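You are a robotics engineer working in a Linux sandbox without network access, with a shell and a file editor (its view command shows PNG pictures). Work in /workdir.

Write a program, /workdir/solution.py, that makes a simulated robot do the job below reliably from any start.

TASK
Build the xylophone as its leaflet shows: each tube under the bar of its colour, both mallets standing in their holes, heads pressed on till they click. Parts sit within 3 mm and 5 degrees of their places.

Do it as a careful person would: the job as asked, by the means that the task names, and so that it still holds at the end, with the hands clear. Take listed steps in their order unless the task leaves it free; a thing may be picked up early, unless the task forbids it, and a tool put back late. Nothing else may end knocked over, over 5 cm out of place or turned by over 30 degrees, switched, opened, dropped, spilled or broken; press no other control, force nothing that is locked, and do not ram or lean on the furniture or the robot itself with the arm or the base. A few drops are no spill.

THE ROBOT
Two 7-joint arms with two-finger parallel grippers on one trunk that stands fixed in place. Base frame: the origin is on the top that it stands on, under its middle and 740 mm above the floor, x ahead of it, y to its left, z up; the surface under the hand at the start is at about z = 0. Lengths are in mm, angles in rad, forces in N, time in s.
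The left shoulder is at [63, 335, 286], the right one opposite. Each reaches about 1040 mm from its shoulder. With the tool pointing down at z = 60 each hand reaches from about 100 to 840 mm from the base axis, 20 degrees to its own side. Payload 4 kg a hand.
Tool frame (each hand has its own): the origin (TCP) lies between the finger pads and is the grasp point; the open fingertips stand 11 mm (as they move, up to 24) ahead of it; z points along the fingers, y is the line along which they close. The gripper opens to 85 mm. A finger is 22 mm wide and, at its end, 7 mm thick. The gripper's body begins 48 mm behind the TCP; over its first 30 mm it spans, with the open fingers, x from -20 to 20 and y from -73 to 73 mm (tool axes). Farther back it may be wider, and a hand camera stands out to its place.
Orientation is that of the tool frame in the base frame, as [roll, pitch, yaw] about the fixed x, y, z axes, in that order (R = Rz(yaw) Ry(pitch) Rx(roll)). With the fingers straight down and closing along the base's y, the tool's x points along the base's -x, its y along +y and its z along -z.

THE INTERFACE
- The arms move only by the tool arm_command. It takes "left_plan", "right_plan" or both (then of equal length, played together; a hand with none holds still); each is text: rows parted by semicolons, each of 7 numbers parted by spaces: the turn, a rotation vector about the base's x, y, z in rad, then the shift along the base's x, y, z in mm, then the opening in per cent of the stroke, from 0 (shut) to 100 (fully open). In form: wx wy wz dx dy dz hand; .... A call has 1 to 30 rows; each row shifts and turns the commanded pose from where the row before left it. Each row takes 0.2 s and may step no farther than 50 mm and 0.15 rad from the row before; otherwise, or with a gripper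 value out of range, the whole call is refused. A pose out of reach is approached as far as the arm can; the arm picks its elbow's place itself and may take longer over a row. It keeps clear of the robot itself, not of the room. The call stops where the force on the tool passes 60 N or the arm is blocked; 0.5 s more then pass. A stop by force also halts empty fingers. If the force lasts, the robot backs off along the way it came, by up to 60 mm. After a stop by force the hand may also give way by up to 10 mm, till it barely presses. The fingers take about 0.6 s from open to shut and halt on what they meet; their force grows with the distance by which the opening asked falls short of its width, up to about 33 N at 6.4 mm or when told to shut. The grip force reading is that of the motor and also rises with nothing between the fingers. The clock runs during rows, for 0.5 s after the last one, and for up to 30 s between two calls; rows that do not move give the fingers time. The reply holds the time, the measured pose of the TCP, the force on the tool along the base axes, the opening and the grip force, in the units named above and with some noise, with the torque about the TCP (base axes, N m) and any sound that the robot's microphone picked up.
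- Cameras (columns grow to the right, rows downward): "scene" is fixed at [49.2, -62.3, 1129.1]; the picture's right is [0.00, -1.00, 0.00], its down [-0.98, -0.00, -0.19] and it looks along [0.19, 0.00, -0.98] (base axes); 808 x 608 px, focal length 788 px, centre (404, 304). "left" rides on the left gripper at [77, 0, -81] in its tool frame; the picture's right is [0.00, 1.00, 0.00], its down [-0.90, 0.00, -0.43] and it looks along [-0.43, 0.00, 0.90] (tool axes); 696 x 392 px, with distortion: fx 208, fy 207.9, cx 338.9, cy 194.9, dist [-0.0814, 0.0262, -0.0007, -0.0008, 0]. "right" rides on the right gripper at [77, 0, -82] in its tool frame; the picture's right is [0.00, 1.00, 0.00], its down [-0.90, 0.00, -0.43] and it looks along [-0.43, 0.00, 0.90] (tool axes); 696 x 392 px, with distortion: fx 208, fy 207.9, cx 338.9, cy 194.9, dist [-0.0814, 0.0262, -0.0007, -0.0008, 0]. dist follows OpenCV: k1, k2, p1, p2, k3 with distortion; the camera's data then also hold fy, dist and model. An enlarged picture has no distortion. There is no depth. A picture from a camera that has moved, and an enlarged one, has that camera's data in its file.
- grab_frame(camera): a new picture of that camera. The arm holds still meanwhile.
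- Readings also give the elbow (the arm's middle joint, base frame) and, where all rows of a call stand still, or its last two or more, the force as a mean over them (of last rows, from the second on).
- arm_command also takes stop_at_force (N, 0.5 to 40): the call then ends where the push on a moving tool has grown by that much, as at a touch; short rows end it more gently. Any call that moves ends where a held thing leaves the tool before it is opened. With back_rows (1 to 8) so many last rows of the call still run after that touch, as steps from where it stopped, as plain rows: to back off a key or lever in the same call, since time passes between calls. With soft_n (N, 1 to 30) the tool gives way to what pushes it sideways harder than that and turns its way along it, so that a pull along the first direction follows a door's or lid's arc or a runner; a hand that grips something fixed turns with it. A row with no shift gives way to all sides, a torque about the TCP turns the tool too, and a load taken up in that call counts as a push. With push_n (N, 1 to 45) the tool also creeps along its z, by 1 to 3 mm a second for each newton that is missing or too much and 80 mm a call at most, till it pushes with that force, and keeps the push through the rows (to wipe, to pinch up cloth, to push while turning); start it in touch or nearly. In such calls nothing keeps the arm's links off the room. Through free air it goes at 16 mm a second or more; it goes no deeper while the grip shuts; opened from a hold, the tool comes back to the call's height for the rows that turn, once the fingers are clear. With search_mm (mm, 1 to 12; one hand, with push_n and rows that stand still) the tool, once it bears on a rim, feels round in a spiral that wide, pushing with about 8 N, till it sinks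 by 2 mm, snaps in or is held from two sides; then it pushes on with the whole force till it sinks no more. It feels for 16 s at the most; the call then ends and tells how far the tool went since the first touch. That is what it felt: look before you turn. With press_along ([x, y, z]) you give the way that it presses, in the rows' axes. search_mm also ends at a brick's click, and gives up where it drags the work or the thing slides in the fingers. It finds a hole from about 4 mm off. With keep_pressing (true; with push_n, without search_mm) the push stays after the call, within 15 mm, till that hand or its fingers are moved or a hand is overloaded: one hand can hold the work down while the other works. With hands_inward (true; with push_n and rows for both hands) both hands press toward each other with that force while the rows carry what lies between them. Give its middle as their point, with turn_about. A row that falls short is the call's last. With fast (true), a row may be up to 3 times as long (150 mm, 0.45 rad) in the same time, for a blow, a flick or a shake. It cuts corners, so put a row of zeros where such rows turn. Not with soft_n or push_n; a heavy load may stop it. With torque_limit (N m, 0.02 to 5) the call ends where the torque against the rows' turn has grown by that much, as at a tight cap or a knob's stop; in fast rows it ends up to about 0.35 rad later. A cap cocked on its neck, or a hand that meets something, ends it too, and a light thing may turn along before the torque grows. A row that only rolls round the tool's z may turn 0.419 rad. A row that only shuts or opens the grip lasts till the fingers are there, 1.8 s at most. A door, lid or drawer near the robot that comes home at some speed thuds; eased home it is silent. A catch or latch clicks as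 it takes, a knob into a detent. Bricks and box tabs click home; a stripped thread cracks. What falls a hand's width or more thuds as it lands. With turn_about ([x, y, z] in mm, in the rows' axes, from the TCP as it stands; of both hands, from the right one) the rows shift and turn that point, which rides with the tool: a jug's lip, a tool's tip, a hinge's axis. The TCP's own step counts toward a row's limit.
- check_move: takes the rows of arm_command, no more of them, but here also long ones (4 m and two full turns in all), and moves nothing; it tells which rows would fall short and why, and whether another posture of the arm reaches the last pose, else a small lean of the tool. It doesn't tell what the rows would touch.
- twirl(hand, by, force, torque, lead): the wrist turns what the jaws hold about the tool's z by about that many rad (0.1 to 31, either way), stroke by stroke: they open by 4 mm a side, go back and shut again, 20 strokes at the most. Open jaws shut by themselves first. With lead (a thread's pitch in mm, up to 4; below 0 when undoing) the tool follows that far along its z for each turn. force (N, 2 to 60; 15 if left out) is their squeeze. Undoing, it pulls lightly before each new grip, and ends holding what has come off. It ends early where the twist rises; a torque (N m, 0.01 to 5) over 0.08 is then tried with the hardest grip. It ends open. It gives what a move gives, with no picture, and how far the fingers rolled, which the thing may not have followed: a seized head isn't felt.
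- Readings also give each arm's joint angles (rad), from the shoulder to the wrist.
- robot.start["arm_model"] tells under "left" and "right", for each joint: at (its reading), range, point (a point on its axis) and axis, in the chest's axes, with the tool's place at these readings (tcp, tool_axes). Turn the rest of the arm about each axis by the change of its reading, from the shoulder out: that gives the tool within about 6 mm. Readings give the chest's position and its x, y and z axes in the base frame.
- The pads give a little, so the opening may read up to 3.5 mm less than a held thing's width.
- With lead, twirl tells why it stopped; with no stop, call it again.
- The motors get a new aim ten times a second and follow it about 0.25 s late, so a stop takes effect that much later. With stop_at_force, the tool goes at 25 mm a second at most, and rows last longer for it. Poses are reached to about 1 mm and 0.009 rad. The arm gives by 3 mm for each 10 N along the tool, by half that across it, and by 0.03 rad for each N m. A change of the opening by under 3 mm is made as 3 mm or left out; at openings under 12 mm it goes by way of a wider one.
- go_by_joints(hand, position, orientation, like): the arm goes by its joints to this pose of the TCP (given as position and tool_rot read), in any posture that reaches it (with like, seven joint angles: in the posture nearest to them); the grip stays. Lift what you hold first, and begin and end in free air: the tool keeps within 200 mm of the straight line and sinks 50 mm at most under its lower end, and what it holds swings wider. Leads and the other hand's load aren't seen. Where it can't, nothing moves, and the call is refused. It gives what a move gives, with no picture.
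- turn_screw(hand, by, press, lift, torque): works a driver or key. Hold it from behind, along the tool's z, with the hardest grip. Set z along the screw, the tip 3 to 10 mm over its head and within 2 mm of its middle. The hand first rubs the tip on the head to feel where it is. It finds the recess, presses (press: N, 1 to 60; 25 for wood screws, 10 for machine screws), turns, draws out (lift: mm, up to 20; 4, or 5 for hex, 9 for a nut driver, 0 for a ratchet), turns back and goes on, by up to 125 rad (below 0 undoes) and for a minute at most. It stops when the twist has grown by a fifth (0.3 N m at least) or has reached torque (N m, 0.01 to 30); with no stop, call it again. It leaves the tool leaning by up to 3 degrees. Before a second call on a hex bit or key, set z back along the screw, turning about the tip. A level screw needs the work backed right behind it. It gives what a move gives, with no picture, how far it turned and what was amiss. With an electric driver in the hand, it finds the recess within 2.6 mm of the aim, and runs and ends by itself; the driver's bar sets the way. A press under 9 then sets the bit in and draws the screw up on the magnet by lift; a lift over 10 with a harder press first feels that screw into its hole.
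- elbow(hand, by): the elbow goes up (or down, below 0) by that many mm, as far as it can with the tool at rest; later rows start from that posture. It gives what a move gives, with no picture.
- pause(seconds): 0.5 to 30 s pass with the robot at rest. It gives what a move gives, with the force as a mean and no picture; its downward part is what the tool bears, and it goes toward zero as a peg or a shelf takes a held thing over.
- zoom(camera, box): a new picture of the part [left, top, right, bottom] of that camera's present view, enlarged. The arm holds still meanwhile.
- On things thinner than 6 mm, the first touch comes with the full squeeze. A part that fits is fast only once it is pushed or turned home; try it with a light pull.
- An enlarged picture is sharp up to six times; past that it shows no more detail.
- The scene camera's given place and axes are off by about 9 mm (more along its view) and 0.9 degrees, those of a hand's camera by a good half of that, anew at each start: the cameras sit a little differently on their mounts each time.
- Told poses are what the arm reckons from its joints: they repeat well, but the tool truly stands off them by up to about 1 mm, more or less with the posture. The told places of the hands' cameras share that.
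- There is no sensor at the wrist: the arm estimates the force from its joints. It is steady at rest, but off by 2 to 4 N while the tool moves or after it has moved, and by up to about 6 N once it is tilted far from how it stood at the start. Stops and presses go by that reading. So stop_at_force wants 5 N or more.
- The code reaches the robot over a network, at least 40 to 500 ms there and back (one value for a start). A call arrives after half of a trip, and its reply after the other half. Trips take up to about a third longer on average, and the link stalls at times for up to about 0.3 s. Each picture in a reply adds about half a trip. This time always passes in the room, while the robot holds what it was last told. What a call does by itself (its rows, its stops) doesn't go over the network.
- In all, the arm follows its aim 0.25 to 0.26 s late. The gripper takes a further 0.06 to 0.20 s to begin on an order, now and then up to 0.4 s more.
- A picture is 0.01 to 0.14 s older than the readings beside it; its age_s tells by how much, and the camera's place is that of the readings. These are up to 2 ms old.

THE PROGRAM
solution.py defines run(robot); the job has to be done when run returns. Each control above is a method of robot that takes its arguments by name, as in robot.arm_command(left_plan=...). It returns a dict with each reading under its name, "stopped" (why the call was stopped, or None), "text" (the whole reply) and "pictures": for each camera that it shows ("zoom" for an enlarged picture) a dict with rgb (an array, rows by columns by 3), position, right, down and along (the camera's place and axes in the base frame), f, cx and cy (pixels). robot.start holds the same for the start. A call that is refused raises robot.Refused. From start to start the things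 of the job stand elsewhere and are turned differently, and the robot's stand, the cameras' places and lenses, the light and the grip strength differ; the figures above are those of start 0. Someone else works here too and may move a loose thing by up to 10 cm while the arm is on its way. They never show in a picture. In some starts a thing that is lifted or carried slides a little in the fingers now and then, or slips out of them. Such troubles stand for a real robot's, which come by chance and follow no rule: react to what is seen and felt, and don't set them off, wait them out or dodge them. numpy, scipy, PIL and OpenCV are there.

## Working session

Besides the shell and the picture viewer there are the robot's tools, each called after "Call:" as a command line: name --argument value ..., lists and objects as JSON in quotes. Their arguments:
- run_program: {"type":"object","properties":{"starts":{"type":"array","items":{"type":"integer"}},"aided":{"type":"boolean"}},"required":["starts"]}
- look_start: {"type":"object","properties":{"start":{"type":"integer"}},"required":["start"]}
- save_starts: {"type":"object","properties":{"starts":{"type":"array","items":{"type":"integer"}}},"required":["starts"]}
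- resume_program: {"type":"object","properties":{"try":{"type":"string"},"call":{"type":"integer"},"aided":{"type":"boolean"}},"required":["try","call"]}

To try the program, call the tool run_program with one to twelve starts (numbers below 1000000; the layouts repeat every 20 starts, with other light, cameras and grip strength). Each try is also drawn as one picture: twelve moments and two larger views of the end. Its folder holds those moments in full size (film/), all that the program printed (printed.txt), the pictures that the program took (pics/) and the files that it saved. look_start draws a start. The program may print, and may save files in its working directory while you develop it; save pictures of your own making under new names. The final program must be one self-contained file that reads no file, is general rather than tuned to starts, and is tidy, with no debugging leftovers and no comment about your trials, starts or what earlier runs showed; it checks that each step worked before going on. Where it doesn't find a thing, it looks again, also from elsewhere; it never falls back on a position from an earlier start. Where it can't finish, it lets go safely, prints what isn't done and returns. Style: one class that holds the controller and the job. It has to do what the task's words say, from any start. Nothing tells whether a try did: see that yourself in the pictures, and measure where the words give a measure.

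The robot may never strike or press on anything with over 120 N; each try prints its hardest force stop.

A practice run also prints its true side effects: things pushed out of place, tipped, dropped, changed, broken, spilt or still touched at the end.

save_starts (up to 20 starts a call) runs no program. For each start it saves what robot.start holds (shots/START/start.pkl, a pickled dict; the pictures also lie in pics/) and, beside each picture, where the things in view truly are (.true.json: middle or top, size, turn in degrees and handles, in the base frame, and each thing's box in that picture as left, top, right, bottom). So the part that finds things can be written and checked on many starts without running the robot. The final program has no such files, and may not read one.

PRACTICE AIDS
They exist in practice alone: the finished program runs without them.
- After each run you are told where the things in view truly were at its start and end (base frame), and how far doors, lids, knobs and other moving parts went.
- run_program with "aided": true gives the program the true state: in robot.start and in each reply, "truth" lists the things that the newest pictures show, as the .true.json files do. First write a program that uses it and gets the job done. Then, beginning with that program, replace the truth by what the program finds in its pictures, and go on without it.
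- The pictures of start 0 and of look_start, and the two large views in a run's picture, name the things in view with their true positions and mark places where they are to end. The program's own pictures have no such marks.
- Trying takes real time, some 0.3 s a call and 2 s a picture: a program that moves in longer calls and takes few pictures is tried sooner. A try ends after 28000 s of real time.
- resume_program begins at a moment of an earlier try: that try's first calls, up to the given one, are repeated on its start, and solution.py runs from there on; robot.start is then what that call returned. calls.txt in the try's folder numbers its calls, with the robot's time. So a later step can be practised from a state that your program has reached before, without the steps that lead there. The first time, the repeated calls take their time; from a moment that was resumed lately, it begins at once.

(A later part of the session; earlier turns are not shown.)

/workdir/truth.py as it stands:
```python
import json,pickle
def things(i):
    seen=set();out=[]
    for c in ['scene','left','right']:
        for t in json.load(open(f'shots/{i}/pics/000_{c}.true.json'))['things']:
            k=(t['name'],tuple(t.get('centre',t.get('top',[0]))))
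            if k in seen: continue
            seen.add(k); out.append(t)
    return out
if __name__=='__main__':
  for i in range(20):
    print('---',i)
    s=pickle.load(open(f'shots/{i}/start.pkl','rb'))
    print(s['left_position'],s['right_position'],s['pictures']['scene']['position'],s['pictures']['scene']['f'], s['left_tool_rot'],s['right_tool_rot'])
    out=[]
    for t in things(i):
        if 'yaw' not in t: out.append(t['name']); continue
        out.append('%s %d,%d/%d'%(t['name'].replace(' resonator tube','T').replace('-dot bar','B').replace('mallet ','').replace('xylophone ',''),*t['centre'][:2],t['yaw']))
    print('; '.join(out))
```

View /workdir/v/m.jpg

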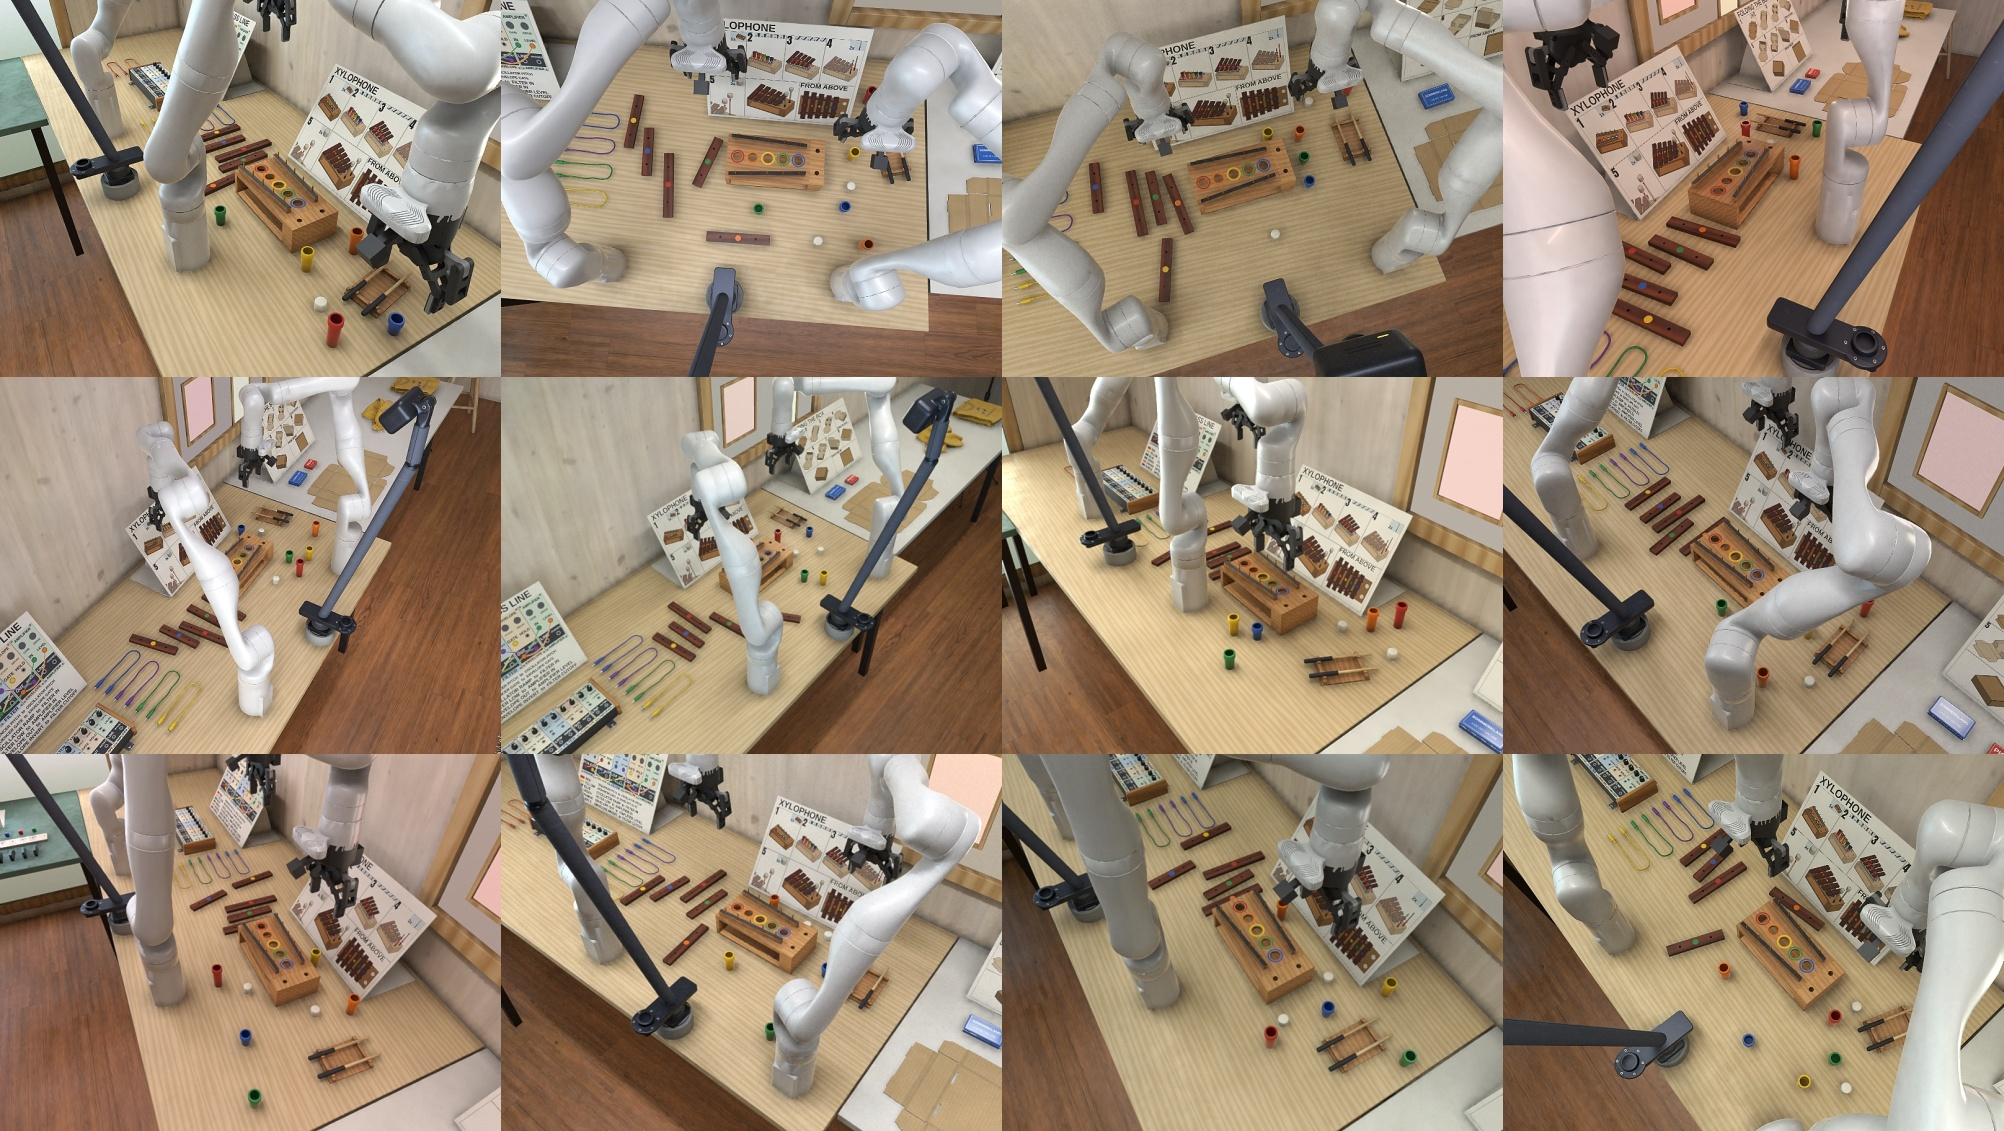

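Call:
run_program --starts '[0]' --aided true

```text
start 0: the program crashed; ended at 4 s after 2 calls; force stops 0; side effects: none; picture: runs/003_start0/film.png
truly, at the start (base frame, mm): red resonator tube middle [317.0, -357.0, 37.0], turned -146.0 degrees; red-dot bar middle [351.0, 202.0, 6.0], turned -90.0 degrees; orange resonator tube middle [182.0, -164.0, 33.0], turned 13.0 degrees; orange-dot bar middle [404.0, 72.0, 6.0], turned -80.0 degrees; yellow resonator tube middle [277.0, -203.0, 29.0], turned 1.0 degrees; yellow-dot bar middle [501.0, 320.0, 6.0], turned -74.0 degrees; green resonator tube middle [205.0, -76.0, 24.0], turned -167.0 degrees; green-dot bar middle [342.0, 150.0, 6.0], turned -95.0 degrees; blue resonator tube middle [480.0, -178.0, 21.0], turned 116.0 degrees; blue-dot bar middle [398.0, 249.0, 6.0], turned -89.0 degrees; mallet stick middle [371.0, -416.0, 19.0], turned -93.0 degrees; mallet stick middle [368.0, -464.0, 19.0], turned -94.0 degrees; mallet head middle [412.0, -296.0, 12.0], turned -75.0 degrees; mallet head middle [488.0, -481.0, 12.0], turned -35.0 degrees; xylophone frame middle [378.0, -110.0, 57.0], turned -90.0 degrees; xylophone leaflet middle [615.0, -120.0, 133.0], turned -91.0 degrees
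truly, at the end (base frame, mm): red resonator tube middle [317.0, -357.0, 37.0], turned -146.0 degrees; red-dot bar middle [351.0, 202.0, 6.0], turned -90.0 degrees; orange resonator tube middle [182.0, -164.0, 33.0], turned 13.0 degrees; orange-dot bar middle [404.0, 72.0, 6.0], turned -80.0 degrees; yellow resonator tube middle [277.0, -203.0, 29.0], turned 1.0 degrees; yellow-dot bar middle [501.0, 320.0, 6.0], turned -74.0 degrees; green resonator tube middle [205.0, -76.0, 24.0], turned -167.0 degrees; green-dot bar middle [342.0, 150.0, 6.0], turned -95.0 degrees; blue resonator tube middle [480.0, -178.0, 21.0], turned 116.0 degrees; blue-dot bar middle [398.0, 249.0, 6.0], turned -89.0 degrees; mallet stick middle [371.0, -416.0, 19.0], turned -93.0 degrees; mallet stick middle [368.0, -464.0, 19.0], turned -94.0 degrees; mallet head middle [412.0, -296.0, 12.0], turned -75.0 degrees; mallet head middle [488.0, -481.0, 12.0], turned -35.0 degrees; purple patch lead middle [403.0, 429.0, 3.0]; blue patch lead middle [482.0, 429.0, 3.0]
['stopped', 'text', 'clock', 'left_position', 'left_tool_rot', 'left_wrist_force', 'left_moment', 'left_finger_gap', 'left_grip_force', 'left_joint angles', 'left_elbow', 'right_position', 'right_tool_rot', 'right_wrist_force', 'right_moment', 'right_finger_gap', 'right_grip_force', 'right_joint angles', 'right_elbow', 'chest position', 'chest axes', 'truth', 'pictures', 'arm_model'] ['Refused', 'start']
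clock: 3.6
left_position: [407.4, 386.9, 373.9]
left_tool_rot: [-3.14, 0.002, -3.138]
left_wrist_force: [1.9, -0.8, -2.7]
left_moment: [0.21, 0.34, 0.21]
left_finger_gap: 85.1
left_grip_force: 0.0
left_joint angles: [-1.105, 0.239, -1.182, 1.524, 0.22, 1.524, 3.061]
left_elbow: [94.0, 418.1, 695.9]
right_position: [330.6, -558.6, 373.1]
right_tool_rot: [3.14, 0.0, 3.14]
right_wrist_force: [-0.4, 1.4, -0.2]
right_moment: [-0.1, 0.11, 0.11]
right_finger_gap: 85.1
right_grip_force: 0.0
right_joint angles: [1.531, -0.874, 1.059, 1.567, 0.806, 1.957, 2.838]
right_elbow: [56.2, -650.0, 559.9]
left joints allow a turn about the tool's z of: [0.873, -6.283]
right joints allow a turn about the tool's z of: [6.283, -0.175]
chest position: [-0.1, -0.1, 285.7]
chest axes: [[1.0, 0.0, 0.0], [0.0, 1.0, 0.0], [0.0, 0.0, 1.0]] ['stopped', 'text', 'clock', 'left_position', 'left_tool_rot', 'left_wrist_force', 'left_moment', 'left_finger_gap', 'left_grip_force', 'left_joint angles', 'left_elbow', 'right_position', 'right_tool_rot', 'right_wrist_force', 'right_moment', 'right_finger_gap', 'right_grip_force', 'right_joint angles', 'right_elbow', "left joints allow a turn about the tool's z of", "right joints allow a turn about the tool's z of", 'chest position', 'chest axes', 'truth', 'pictures'] []
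Traceback (most recent call last):
  File "solution.py", line 13, in run
    print(r['clock'],{k:(v if k!='rgb' else v.shape) for k,v in p.items()})
          ~^^^^^^^^^
KeyError: 'clock'
```

```bash
cd /workdir; cat > solution.py <<'E'
import numpy as np, cv2, pickle
from scipy.spatial.transform import Rotation as Rot
def run(robot):
    s=robot.start
    def mv(dx,dy,dz,hand,n=8):
        return ';'.join(['0 0 0 %f %f %f 100'%(dx/n,dy/n,dz/n)]*n)
    r=robot.arm_command(left_plan=mv(-50,350,0,'l',10),right_plan=mv(-50,-300,0,'r',10))
    for box in ([280,0,450,150],[440,0,610,150],[320,160,540,290],[600,170,700,300],[530,195,570,225],[580,245,630,290],[160,160,280,330]):
        r=robot.zoom(camera='scene',box=box)
        p=r['pictures']['zoom']
    print(r['text'],list(r),{k:(v if k!='rgb' else v.shape) for k,v in p.items()})
    r=robot.zoom(camera='left',box=[200,50,400,200])
    p=r['pictures']['zoom']
    print(r['text'],{k:(v if k!='rgb' else v.shape) for k,v in p.items()})
    r=robot.grab_frame(camera='left')
    print(r['text'],list(r),list(r['pictures']))
    r=robot.check_move(left_plan=mv(900,0,0,'l',2))
    print(r)
E
```

```text
(no output)
```

Call:
run_program --starts '[0]'

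```text
start 0: the program ran to its end; ended at 7 s after 11 calls; force stops 0; side effects: none; picture: runs/004_start0/film.png
truly, at the start (base frame, mm): red resonator tube middle [317.0, -357.0, 37.0], turned -146.0 degrees; red-dot bar middle [351.0, 202.0, 6.0], turned -90.0 degrees; orange resonator tube middle [182.0, -164.0, 33.0], turned 13.0 degrees; orange-dot bar middle [404.0, 72.0, 6.0], turned -80.0 degrees; yellow resonator tube middle [277.0, -203.0, 29.0], turned 1.0 degrees; yellow-dot bar middle [501.0, 320.0, 6.0], turned -74.0 degrees; green resonator tube middle [205.0, -76.0, 24.0], turned -167.0 degrees; green-dot bar middle [342.0, 150.0, 6.0], turned -95.0 degrees; blue resonator tube middle [480.0, -178.0, 21.0], turned 116.0 degrees; blue-dot bar middle [398.0, 249.0, 6.0], turned -89.0 degrees; mallet stick middle [371.0, -416.0, 19.0], turned -93.0 degrees; mallet stick middle [368.0, -464.0, 19.0], turned -94.0 degrees; mallet head middle [412.0, -296.0, 12.0], turned -75.0 degrees; mallet head middle [488.0, -481.0, 12.0], turned -35.0 degrees; xylophone frame middle [378.0, -110.0, 57.0], turned -90.0 degrees; xylophone leaflet middle [615.0, -120.0, 133.0], turned -91.0 degrees
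truly, at the end (base frame, mm): red resonator tube middle [317.0, -357.0, 37.0], turned -146.0 degrees; red-dot bar middle [351.0, 202.0, 6.0], turned -90.0 degrees; orange resonator tube middle [182.0, -164.0, 33.0], turned 13.0 degrees; orange-dot bar middle [404.0, 72.0, 6.0], turned -80.0 degrees; yellow resonator tube middle [277.0, -203.0, 29.0], turned 1.0 degrees; yellow-dot bar middle [501.0, 320.0, 6.0], turned -74.0 degrees; green resonator tube middle [205.0, -76.0, 24.0], turned -167.0 degrees; green-dot bar middle [342.0, 150.0, 6.0], turned -95.0 degrees; blue resonator tube middle [480.0, -178.0, 21.0], turned 116.0 degrees; blue-dot bar middle [398.0, 249.0, 6.0], turned -89.0 degrees; mallet stick middle [371.0, -416.0, 19.0], turned -93.0 degrees; mallet stick middle [368.0, -464.0, 19.0], turned -94.0 degrees; mallet head middle [412.0, -296.0, 12.0], turned -75.0 degrees; mallet head middle [488.0, -481.0, 12.0], turned -35.0 degrees; purple patch lead middle [403.0, 429.0, 3.0]; blue patch lead middle [482.0, 429.0, 3.0]
3.58 times; it has an f, cx and cy of its own ['stopped', 'text', '3.58 times; it has an f, cx and cy of its own', 'pictures'] {'position': array([  49.2,  -62.3, 1129.1]), 'right': array([ 0.0016, -1.    ,  0.    ]), 'down': array([-0.9815, -0.0015, -0.1915]), 'along': array([ 1.915e-01,  3.000e-04, -9.815e-01]), 'f': 2819.3, 'cx': 1062.1, 'cy': 515.0, 'age_s': 0.07, 'rgb': (608, 808, 3)}
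2.46 times; it has an f, cx and cy of its own {'position': array([331.5, 386.4, 455.8]), 'right': array([-5.4e-03,  1.0e+00, -5.0e-04]), 'down': array([0.9022, 0.0051, 0.4312]), 'along': array([ 0.4312,  0.0019, -0.9022]), 'f': 511.1, 'cx': 449.7, 'cy': 376.2, 'age_s': 0.015, 'rgb': (390, 696, 3)}
taken ['stopped', 'text', 'taken', 'pictures'] ['left']
{'stopped': None, 'text': 'left hand would fall short: row 1, 2 (row 1: joint 6, 7 at its end (1 is at the shoulder); short by 189.0 mm and 0.0 rad; no clear posture reaches the last pose from here)', 'left hand would fall short': 'row 1, 2 (row 1: joint 6, 7 at its end (1 is at the shoulder); short by 189.0 mm and 0.0 rad; no clear posture reaches the last pose from here)', 'pictures': {}}
```

```bash
cd /workdir; ls runs/004_start0 runs/004_start0/pics; cat runs/004_start0/calls.txt; python3 -c "
import cv2,numpy as np,glob
f=sorted(glob.glob('runs/004_start0/pics/*zoom*.png'));print(f)
ims=[cv2.imread(x) for x in f];print([i.shape for i in ims])
ims=[cv2.copyMakeBorder(i,0,608-i.shape[0],0,808-i.shape[1],0) for i in ims]
cv2.imwrite('v/a.jpg',np.vstack([np.hstack(ims[:2]),np.hstack(ims[2:4])]))
cv2.imwrite('v/b.jpg',np.vstack([np.hstack(ims[4:6]),np.hstack(ims[6:8])]))
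"
```

```text
runs/004_start0:
calls.txt
film
film.png
pics
printed.txt
solution.py

runs/004_start0/pics:
000_left.json
000_left.png
000_right.json
000_right.png
000_scene.json
000_scene.png
002_zoom.json
002_zoom.png
003_zoom.json
003_zoom.png
004_zoom.json
004_zoom.png
005_zoom.json
005_zoom.png
006_zoom.json
006_zoom.png
008_zoom.json
008_zoom.png
009_zoom.json
009_zoom.png
010_zoom.json
010_zoom.png
011_left.json
011_left.png
1 3.6 s arm_command
2 3.9 s zoom
3 4.2 s zoom
4 4.5 s zoom
5 4.8 s zoom
6 5.1 s zoom
7 5.4 s zoom
8 5.7 s zoom
9 6.1 s zoom
10 6.4 s grab_frame
11 6.7 s check_move
['runs/004_start0/pics/002_zoom.png', 'runs/004_start0/pics/003_zoom.png', 'runs/004_start0/pics/004_zoom.png', 'runs/004_start0/pics/005_zoom.png', 'runs/004_start0/pics/006_zoom.png', 'runs/004_start0/pics/008_zoom.png', 'runs/004_start0/pics/009_zoom.png', 'runs/004_start0/pics/010_zoom.png']
[(608, 808, 3), (608, 808, 3), (608, 808, 3), (608, 808, 3), (608, 808, 3), (608, 808, 3), (608, 808, 3), (390, 696, 3)]
```

View /workdir/v/a.jpg

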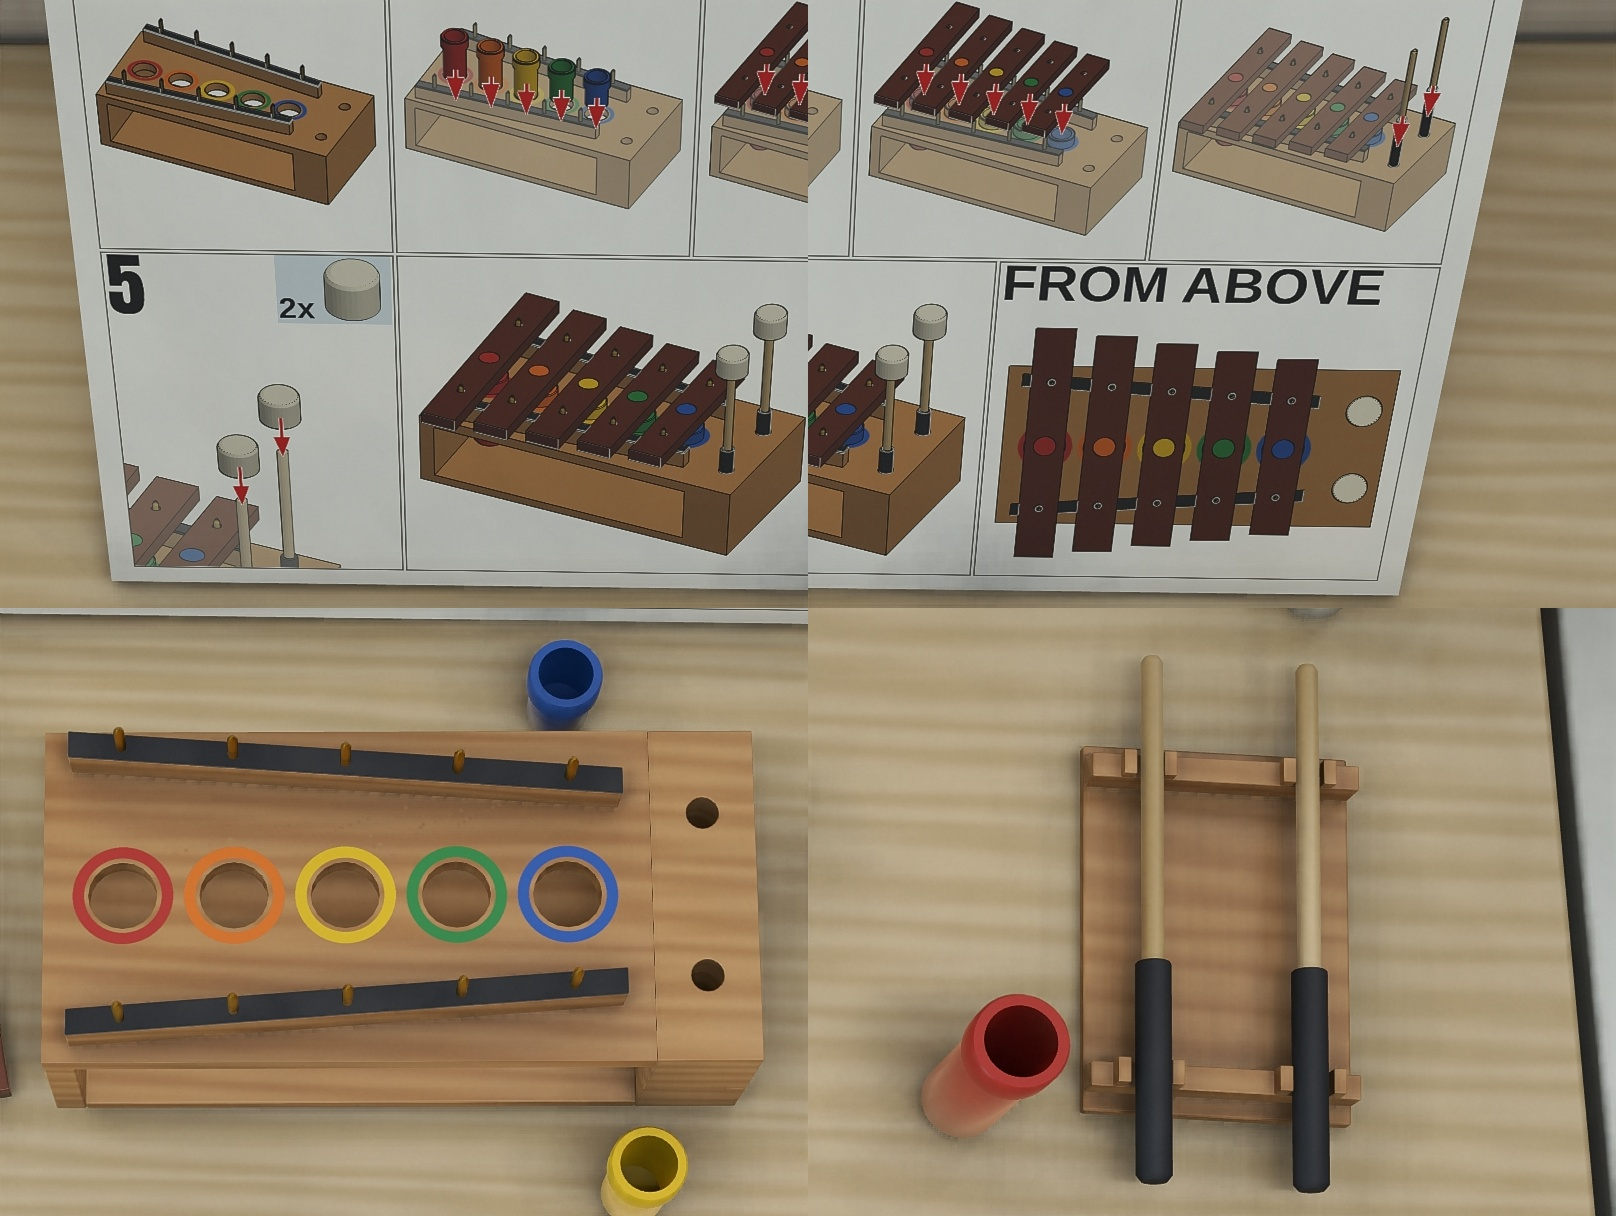

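View /workdir/v/b.jpg

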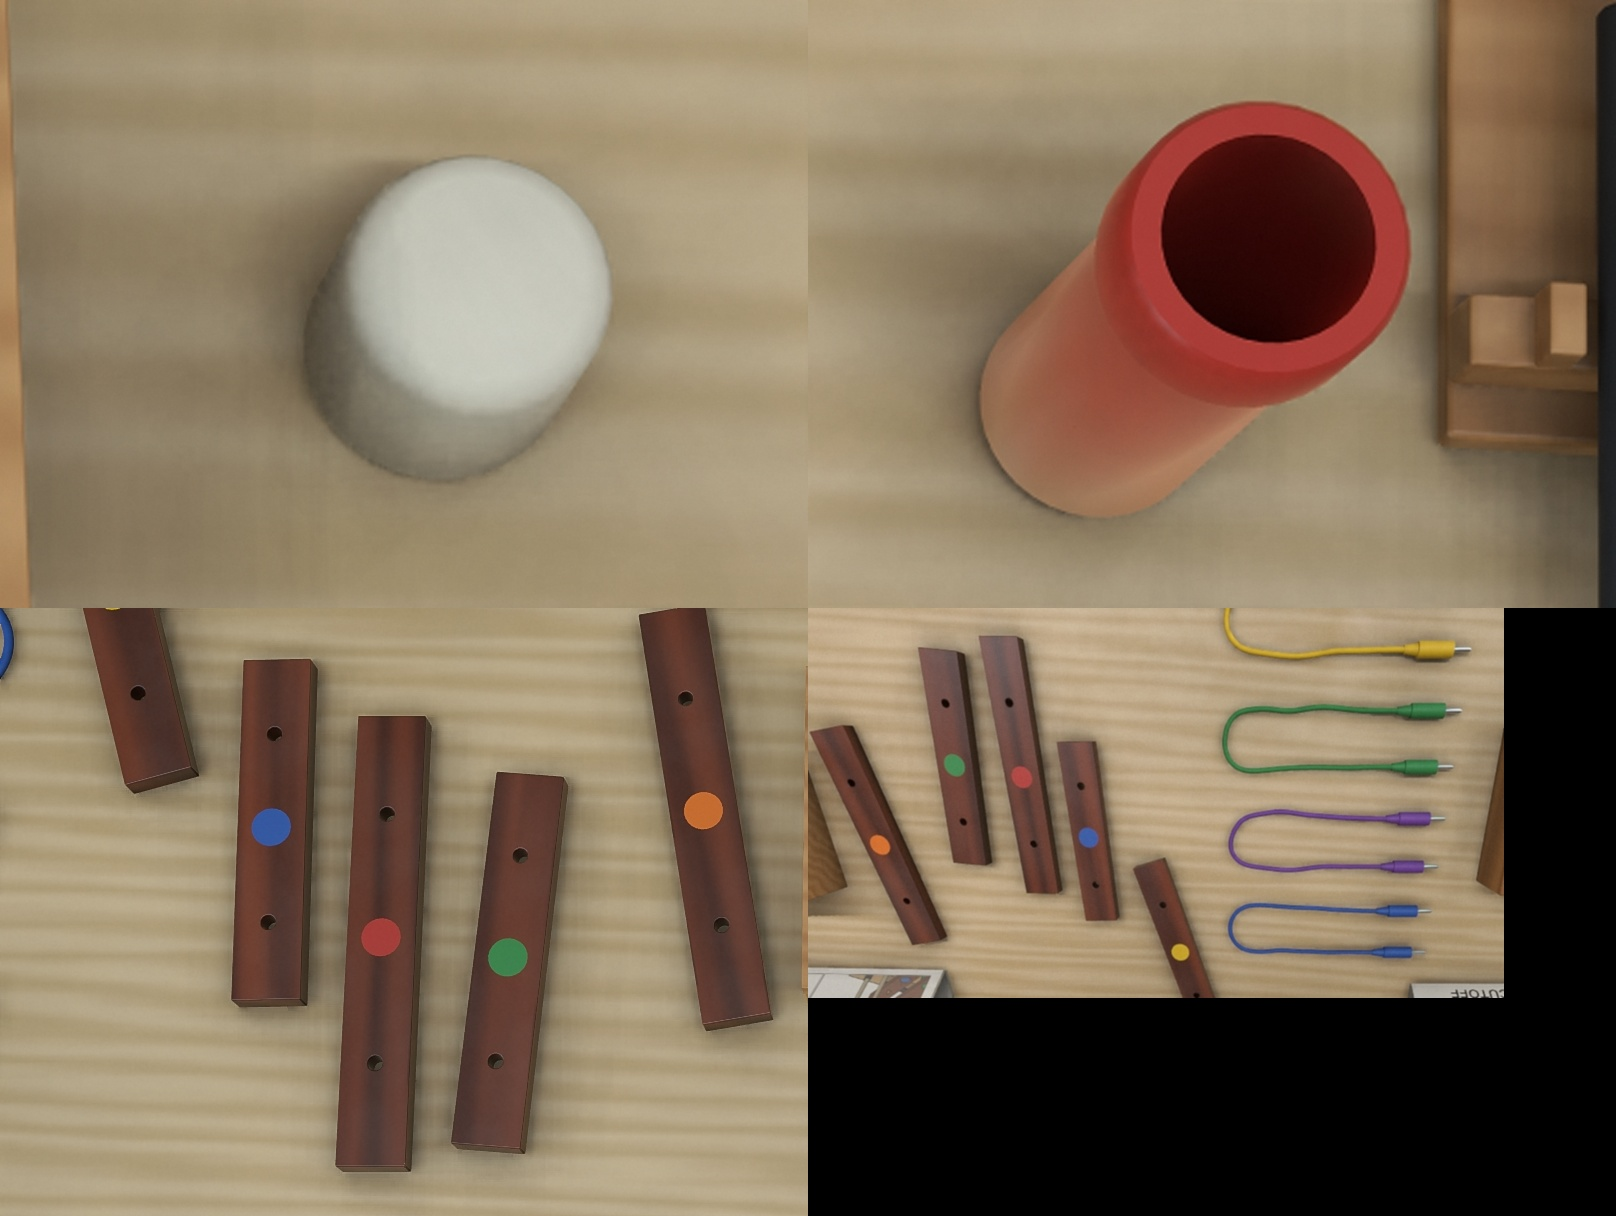

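View /workdir/runs/004_start0/film.png

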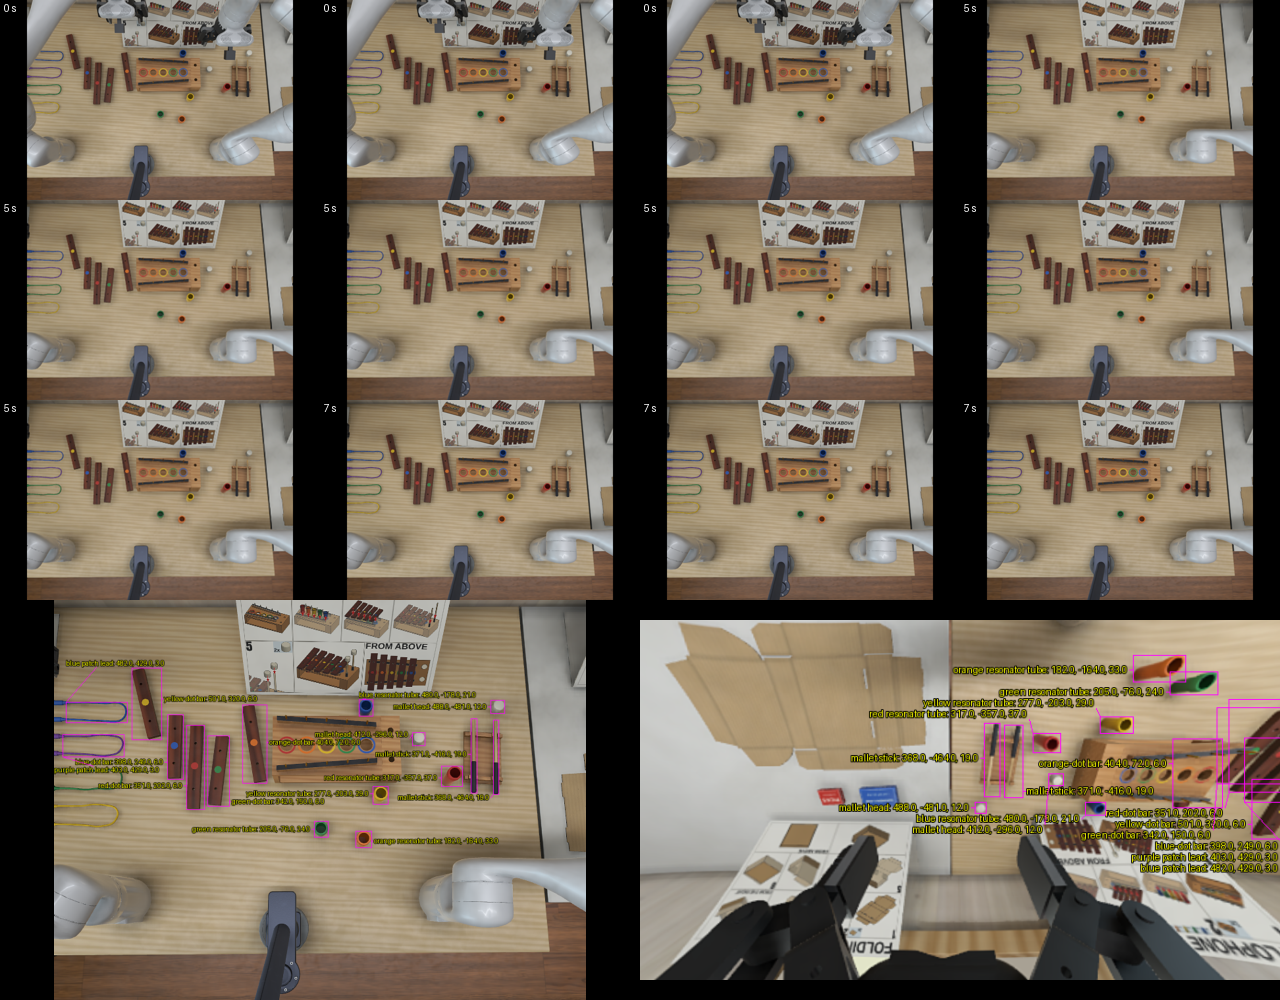

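```bash
cd /workdir; python3 -c "
from truth import things
import collections
d=collections.defaultdict(set)
for i in range(20):
    for t in things(i):
        if 'size' in t: d[t['name']].add((tuple(t['size']),tuple(t.get('foot_top_z',[]))))
for k,v in d.items(): print(k,v)
"
python3 -c "
import cv2,numpy as np
ims=[cv2.resize(cv2.imread(f'shots/{i}/pics/000_%s.png'%('right' if i%2 else 'left')),None,fx=.6,fy=.6,interpolation=cv2.INTER_AREA) for i in range(0,20)]
cv2.imwrite('v/m.jpg',np.vstack([np.hstack(ims[k:k+4]) for k in (0,4,8,12,16)]))
"
cat > lib0.py <<'E'
import numpy as np, cv2, pickle
from scipy.spatial.transform import Rotation as Rot
def down(yaw=0,pitch=0):
    return Rot.from_euler('z',yaw,degrees=True).as_matrix()@np.diag([-1.,1,-1])@Rot.from_euler('y',pitch,degrees=True).as_matrix()
class B:
    def __init__(s,robot):
        s.r=robot; s.st=robot.start; s.op={'left':100,'right':100}; s.shots=[]
    def pose(s,h):
        return Rot.from_euler('xyz',s.st[h+'_tool_rot']).as_matrix(),np.array(s.st[h+'_position'])
    def cmd(s,h,rows,**k):
        s.st=s.r.arm_command(**{h+'_plan':';'.join(' '.join('%.5f'%v for v in r) for r in rows)},**k)
        return s.st
    def go(s,h,R,p,op=None,step=45,hold=1,**k):
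        if op is not None: s.op[h]=op
        R0,p0=s.pose(h); w=Rot.from_matrix(R@R0.T).as_rotvec(); d=np.array(p)-p0
        n=int(max(1,np.ceil(np.linalg.norm(w)/.14),np.ceil(np.linalg.norm(d)/step)))
        rows=[[*(w/n),*(d/n),s.op[h]]]*n+[[0]*6+[s.op[h]]]*hold
        for i in range(0,len(rows),30): r=s.cmd(h,rows[i:i+30],**k)
        R1,p1=s.pose(h)
        print('go',h,np.round(p,1),'err',np.round(p1-p,1),np.round(Rot.from_matrix(R1@R.T).as_rotvec(),3),'F',r[h+'_wrist_force'],'gap',r[h+'_finger_gap'],r[h+'_grip_force'],r['stopped'],r['clock'],r[h+'_joint angles'])
        return r
    def zoomat(s,h,P,half,cam=None):
        if cam is None:
            R,p=s.pose(h); c=s.r.start['pictures'][h]; s0=s.r.start
            R0=Rot.from_euler('xyz',s0[h+'_tool_rot']).as_matrix();p0=np.array(s0[h+'_position'])
            A=R@R0.T@np.array([c['right'],c['down'],c['along']]).T; o=p+R@R0.T@(c['position']-p0)
            q=A.T@(np.array(P)-o); x,y=q[:2]/q[2]; r2=x*x+y*y; k=1+c['dist'][0]*r2+c['dist'][1]*r2*r2
            u,v=c['cx']+c['f']*x*k,c['cy']+c['f']*y*k; w=half*c['f']/q[2]; hh=w*392/696
        else:
            c=s.r.start['pictures']['scene'];A=np.array([c['right'],c['down'],c['along']]).T;q=A.T@(np.array(P)-c['position'])
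            u,v=c['cx']+c['f']*q[0]/q[2],c['cy']+c['f']*q[1]/q[2]; w=half*c['f']/q[2]; hh=w*.75;h='scene'
        box=[int(u-w),int(v-hh),int(u+w),int(v+hh)]
        try: z=s.r.zoom(camera=h,box=box)
        except s.r.Refused as e: print('refused',box,e); return
        z=z['pictures']['zoom']; print('zoom',box,z['f'],z['cx'],z['cy'],z['rgb'].shape)
        s.shots.append((z,{k:v for k,v in s.st.items() if k!='pictures'}));return z
    def grab(s,h):
        z=s.r.grab_frame(camera=h)['pictures'][h]; s.shots.append((z,{k:v for k,v in s.st.items() if k!='pictures'}));return z
    def save(s): pickle.dump(s.shots,open('shots.pkl','wb'))
E
cat > e1.py <<'E'
def run(robot):
    b=B(robot); h='right'
    b.go('left',down(),[400,350,370])
    F=np.array([378,-10,85.])
    for yaw,pitch,p in [(0,0,[378,-10,200]),(0,-25,[400,-10,200]),(60,0,[378,-10,180]),(-60,0,[378,-10,180]),(0,20,[330,-10,200]),(0,0,[400,-60,150])]:
        b.go(h,down(yaw,pitch),p); b.go(h,down(yaw,pitch),p)
        b.grab(h); b.zoomat(h,F,150)
    b.go(h,down(),[378,250,250]) if 0 else 0
    b.go(h,down(),[400,-10,250]);b.go(h,down(),[400,200,250]) if 0 else 0
    b.go(h,down(),[400,-10,200]); b.zoomat(h,[380,-10,290],170,'scene')
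    b.go(h,down(90),[400,-10,200],op=40); b.zoomat(h,[400,-10,290],170,'scene'); b.grab(h)
    b.zoomat(h,[378,-10,60],170,'scene');b.zoomat(h,[265,-250,40],100,'scene');b.zoomat(h,[378,90,90],70,'scene')
    for d in (0.3,0.3,0.5,-0.5,1,-1,2):
        r=b.cmd(h,[[0,0,0,d,0,0,40]]); print(d,r['right_position'],r['right_tool_rot'])
    b.save()
E
cat lib0.py e1.py > solution.py
```

```text
red resonator tube {((30.0, 30.0, 75.0), (0.0, 75.0))}
red-dot bar {((28.0, 190.0, 12.0), (0.0, 12.0))}
orange resonator tube {((30.0, 30.0, 66.0), (0.0, 66.0))}
orange-dot bar {((28.0, 179.0, 12.0), (0.0, 12.0))}
yellow resonator tube {((30.0, 30.0, 58.0), (0.0, 58.0))}
yellow-dot bar {((28.0, 168.0, 12.0), (0.0, 12.0))}
green resonator tube {((30.0, 30.0, 48.0), (0.0, 48.0))}
green-dot bar {((28.0, 157.0, 12.0), (0.0, 12.0))}
blue resonator tube {((30.0, 30.0, 42.0), (0.0, 42.0))}
blue-dot bar {((28.0, 146.0, 12.0), (0.0, 12.0))}
mallet stick {((11.0, 11.0, 170.0), (13.0, 26.0))}
mallet head {((25.0, 25.0, 23.0), (0.0, 23.0))}
xylophone frame {((270.0, 130.0, 113.0), (0.0, 113.0))}
xylophone leaflet {((420.0, 193.0, 265.0), (0.0, 265.0))}
stick rest {((84.0, 120.0, 21.0), (0.0, 21.0))}
```

View /workdir/v/m.jpg

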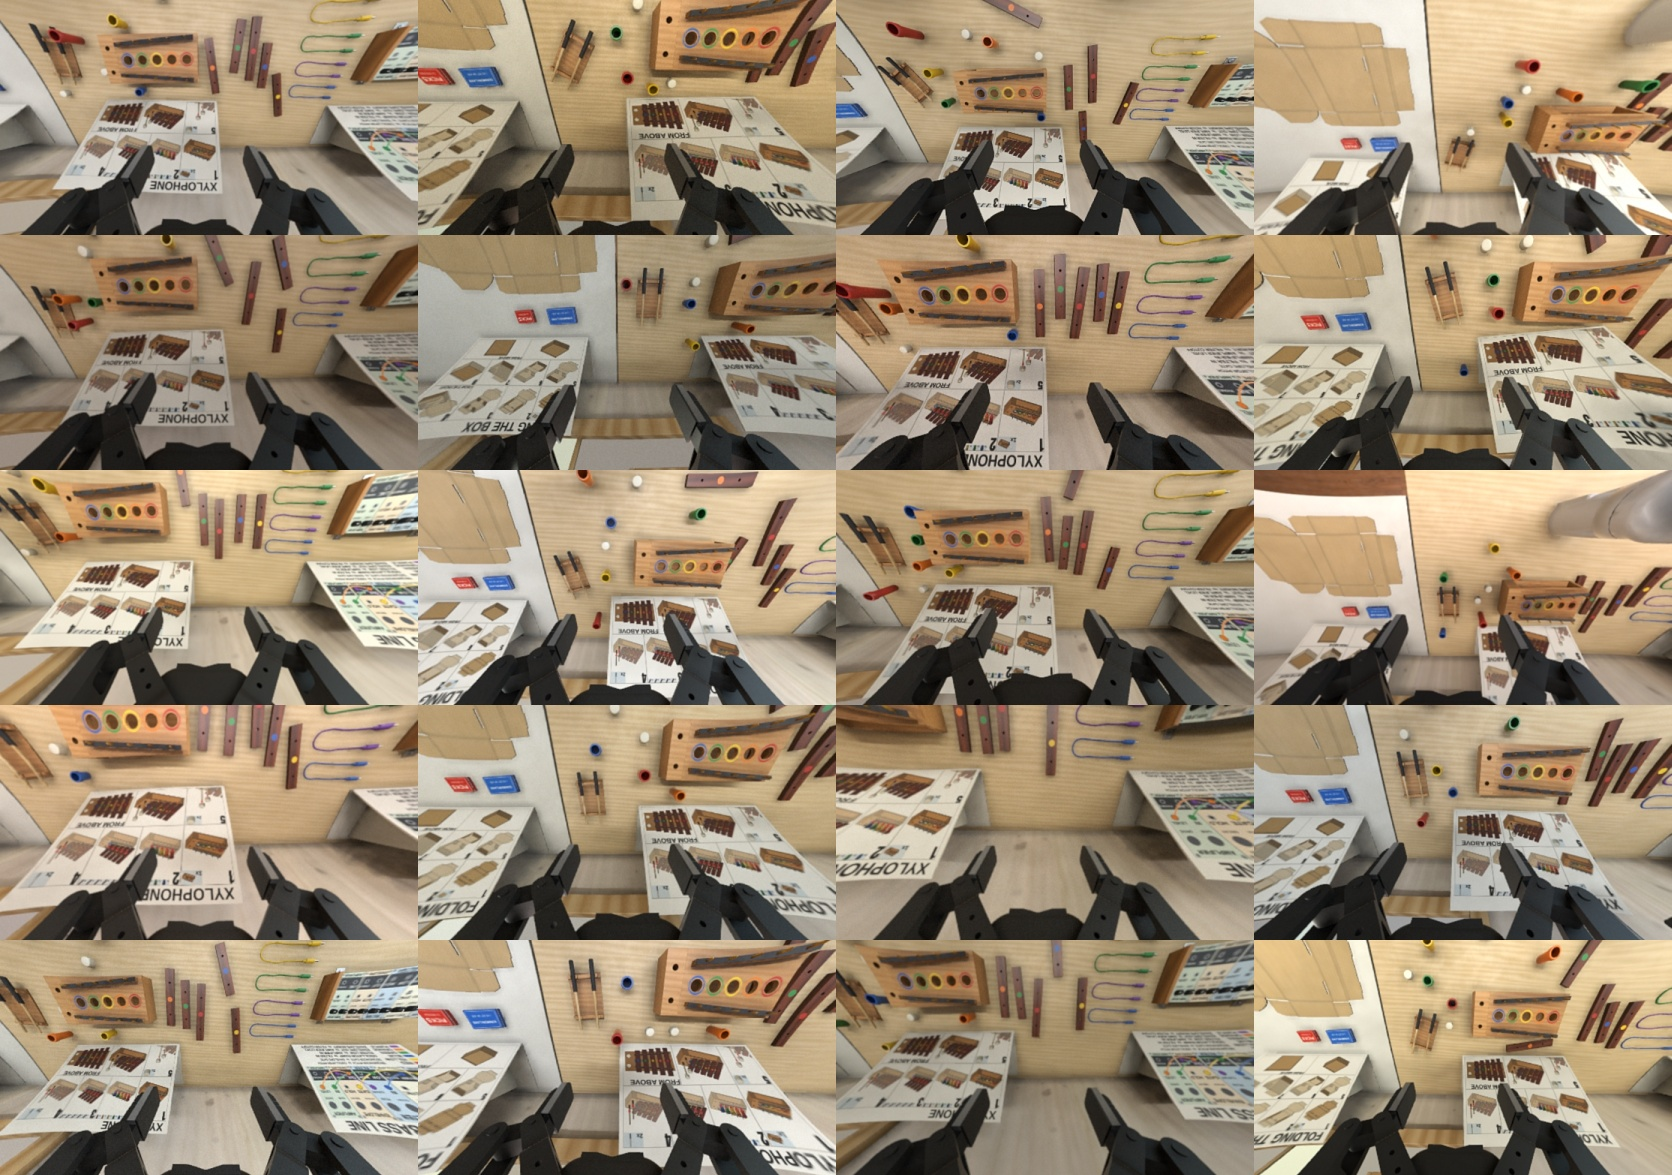

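Call:
run_program --starts '[2]'

```text
start 2: the program ran to its end; ended at 50 s after 41 calls; force stops 0; side effects: none; picture: runs/005_start2/film.png
truly, at the start (base frame, mm): red resonator tube middle [211.0, -265.0, 37.0], turned -58.0 degrees; red-dot bar middle [337.0, 284.0, 6.0], turned -81.0 degrees; orange resonator tube middle [240.0, -34.0, 33.0], turned 11.0 degrees; orange-dot bar middle [151.0, 26.0, 6.0], turned 156.0 degrees; yellow resonator tube middle [318.0, -236.0, 29.0], turned 141.0 degrees; yellow-dot bar middle [439.0, 428.0, 6.0], turned -99.0 degrees; green resonator tube middle [422.0, -221.0, 24.0], turned 175.0 degrees; green-dot bar middle [381.0, 205.0, 6.0], turned 96.0 degrees; blue resonator tube middle [477.0, 109.0, 21.0], turned -98.0 degrees; blue-dot bar middle [540.0, 280.0, 6.0], turned 100.0 degrees; mallet stick middle [346.0, -334.0, 19.0], turned -58.0 degrees; mallet stick middle [371.0, -376.0, 19.0], turned -59.0 degrees; mallet head middle [213.0, -112.0, 12.0], turned -29.0 degrees; mallet head middle [277.0, 101.0, 12.0], turned 4.0 degrees; stick rest middle [359.0, -355.0, 10.0], turned -58.0 degrees; xylophone frame middle [378.0, -10.0, 57.0], turned -90.0 degrees
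truly, at the end (base frame, mm): red resonator tube middle [211.0, -265.0, 37.0], turned -58.0 degrees; red-dot bar middle [337.0, 284.0, 6.0], turned -81.0 degrees; orange resonator tube middle [240.0, -34.0, 33.0], turned 11.0 degrees; orange-dot bar middle [151.0, 26.0, 6.0], turned 156.0 degrees; yellow resonator tube middle [318.0, -236.0, 29.0], turned 141.0 degrees; yellow-dot bar middle [439.0, 428.0, 6.0], turned -99.0 degrees; green resonator tube middle [422.0, -221.0, 24.0], turned 175.0 degrees; green-dot bar middle [381.0, 205.0, 6.0], turned 96.0 degrees; blue resonator tube middle [477.0, 109.0, 21.0], turned -98.0 degrees; blue-dot bar middle [540.0, 280.0, 6.0], turned 100.0 degrees; mallet stick middle [346.0, -334.0, 19.0], turned -58.0 degrees; mallet stick middle [371.0, -376.0, 19.0], turned -59.0 degrees; mallet head middle [213.0, -112.0, 12.0], turned -29.0 degrees; mallet head middle [277.0, 101.0, 12.0], turned 4.0 degrees; xylophone frame middle [378.0, -10.0, 57.0], turned -90.0 degrees; xylophone leaflet middle [631.0, -18.0, 133.0], turned -90.0 degrees
569, 1.157, 1.796, 1.716, -1.124, 1.717, -1.861]
go right [378 -10 180] err [-0.4 -0.2  0.2] [-0.    -0.    -0.002] F [-0.3, 0.2, 0.6] gap 85.2 0.1 None 18.0 [1.571, 1.157, 1.799, 1.717, -1.122, 1.717, -1.868]
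zoom [176, 96, 500, 279] 418.9 349.1 210.3 (390, 696, 3)
go right [378 -10 180] err [-0.3 -2.1 -0.4] [ 0.003 -0.002  0.78 ] F [1.1, 0.9, 0.2] gap 85.2 0.0 None 22.3 [1.48, 1.403, 2.091, 1.723, -1.302, 2.049, -3.056]
go right [378 -10 180] err [-0.4 -3.3 -0.2] [ 0.004 -0.001  0.772] F [0.8, 0.3, -0.3] gap 85.2 0.0 None 23.3 [1.478, 1.403, 2.091, 1.726, -1.3, 2.049, -3.06]
zoom [179, 95, 504, 279] 416.0 341.3 211.3 (390, 696, 3)
go right [330 -10 200] err [-0.3 -0.4 -0.1] [-0.002 -0.002  0.001] F [0.6, -0.6, -0.2] gap 85.2 0.0 None 26.3 [1.424, 1.147, 1.721, 1.566, -1.065, 2.049, -2.915]
go right [330 -10 200] err [-0.2  0.7 -0.2] [ 0.006 -0.    -0.001] F [0.0, -0.1, 0.4] gap 85.2 0.1 None 27.6 [1.424, 1.133, 1.702, 1.567, -1.061, 2.033, -2.922]
zoom [199, 182, 476, 338] 489.4 350.5 31.3 (390, 696, 3)
go right [400 -60 150] err [-0.1 -0.3  0.3] [-0.005  0.003 -0.002] F [-0.3, 0.1, 0.4] gap 85.2 0.0 None 30.3 [1.478, 1.154, 1.735, 1.812, -1.121, 1.621, -2.765]
go right [400 -60 150] err [-0.1 -0.5 -0.6] [ 0.006 -0.003 -0.002] F [-0.2, 0.1, -0.1] gap 85.2 0.1 None 31.6 [1.482, 1.152, 1.737, 1.826, -1.129, 1.613, -2.754]
zoom [204, 63, 606, 290] 337.2 231.7 225.1 (390, 696, 3)
go right [400 -10 250] err [0.7 0.1 0.4] [-0.006 -0.002 -0.004] F [-1.0, -0.8, -0.3] gap 85.2 0.0 None 34.4 [1.508, 1.04, 1.815, 1.529, -1.03, 1.801, -2.993]
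go right [400 -10 200] err [-0.3 -0.2  0. ] [0.005 0.004 0.004] F [0.2, -1.0, -0.9] gap 85.2 0.0 None 35.8 [1.511, 1.112, 1.775, 1.632, -1.1, 1.731, -2.934]
zoom [198, 13, 463, 211] 2215.8 628.1 889.4 (608, 808, 3)
go right [400 -10 200] err [ 0.   0.1 -0.4] [ 0.    -0.004  0.003] F [-0.1, -0.1, 0.3] gap 34.3 0.1 None 39.8 [1.527, 0.915, 1.525, 1.634, -0.918, 1.494, -1.503]
zoom [184, 12, 448, 210] 2224.2 673.3 894.7 (608, 808, 3)
zoom [223, 181, 457, 356] 2509.4 625.0 426.6 (608, 808, 3)
zoom [387, 175, 504, 263] 5018.7 117.4 891.0 (608, 808, 3)
zoom [264, 245, 370, 325] 5523.1 1065.2 448.4 (608, 808, 3)
0.3 [400.1, -10.0, 199.5] [-3.138, 0.0, -1.569]
0.3 [400.1, -10.0, 199.5] [-3.138, 0.0, -1.569]
0.5 [400.9, -9.5, 199.7] [-3.138, 0.0, -1.569]
-0.5 [400.9, -9.5, 199.7] [-3.138, 0.0, -1.569]
1 [400.9, -9.5, 199.7] [-3.138, 0.0, -1.569]
-1 [400.9, -9.5, 199.7] [-3.138, 0.0, -1.569]
2 [402.4, -10.2, 199.6] [-3.138, 0.0, -1.569]
```

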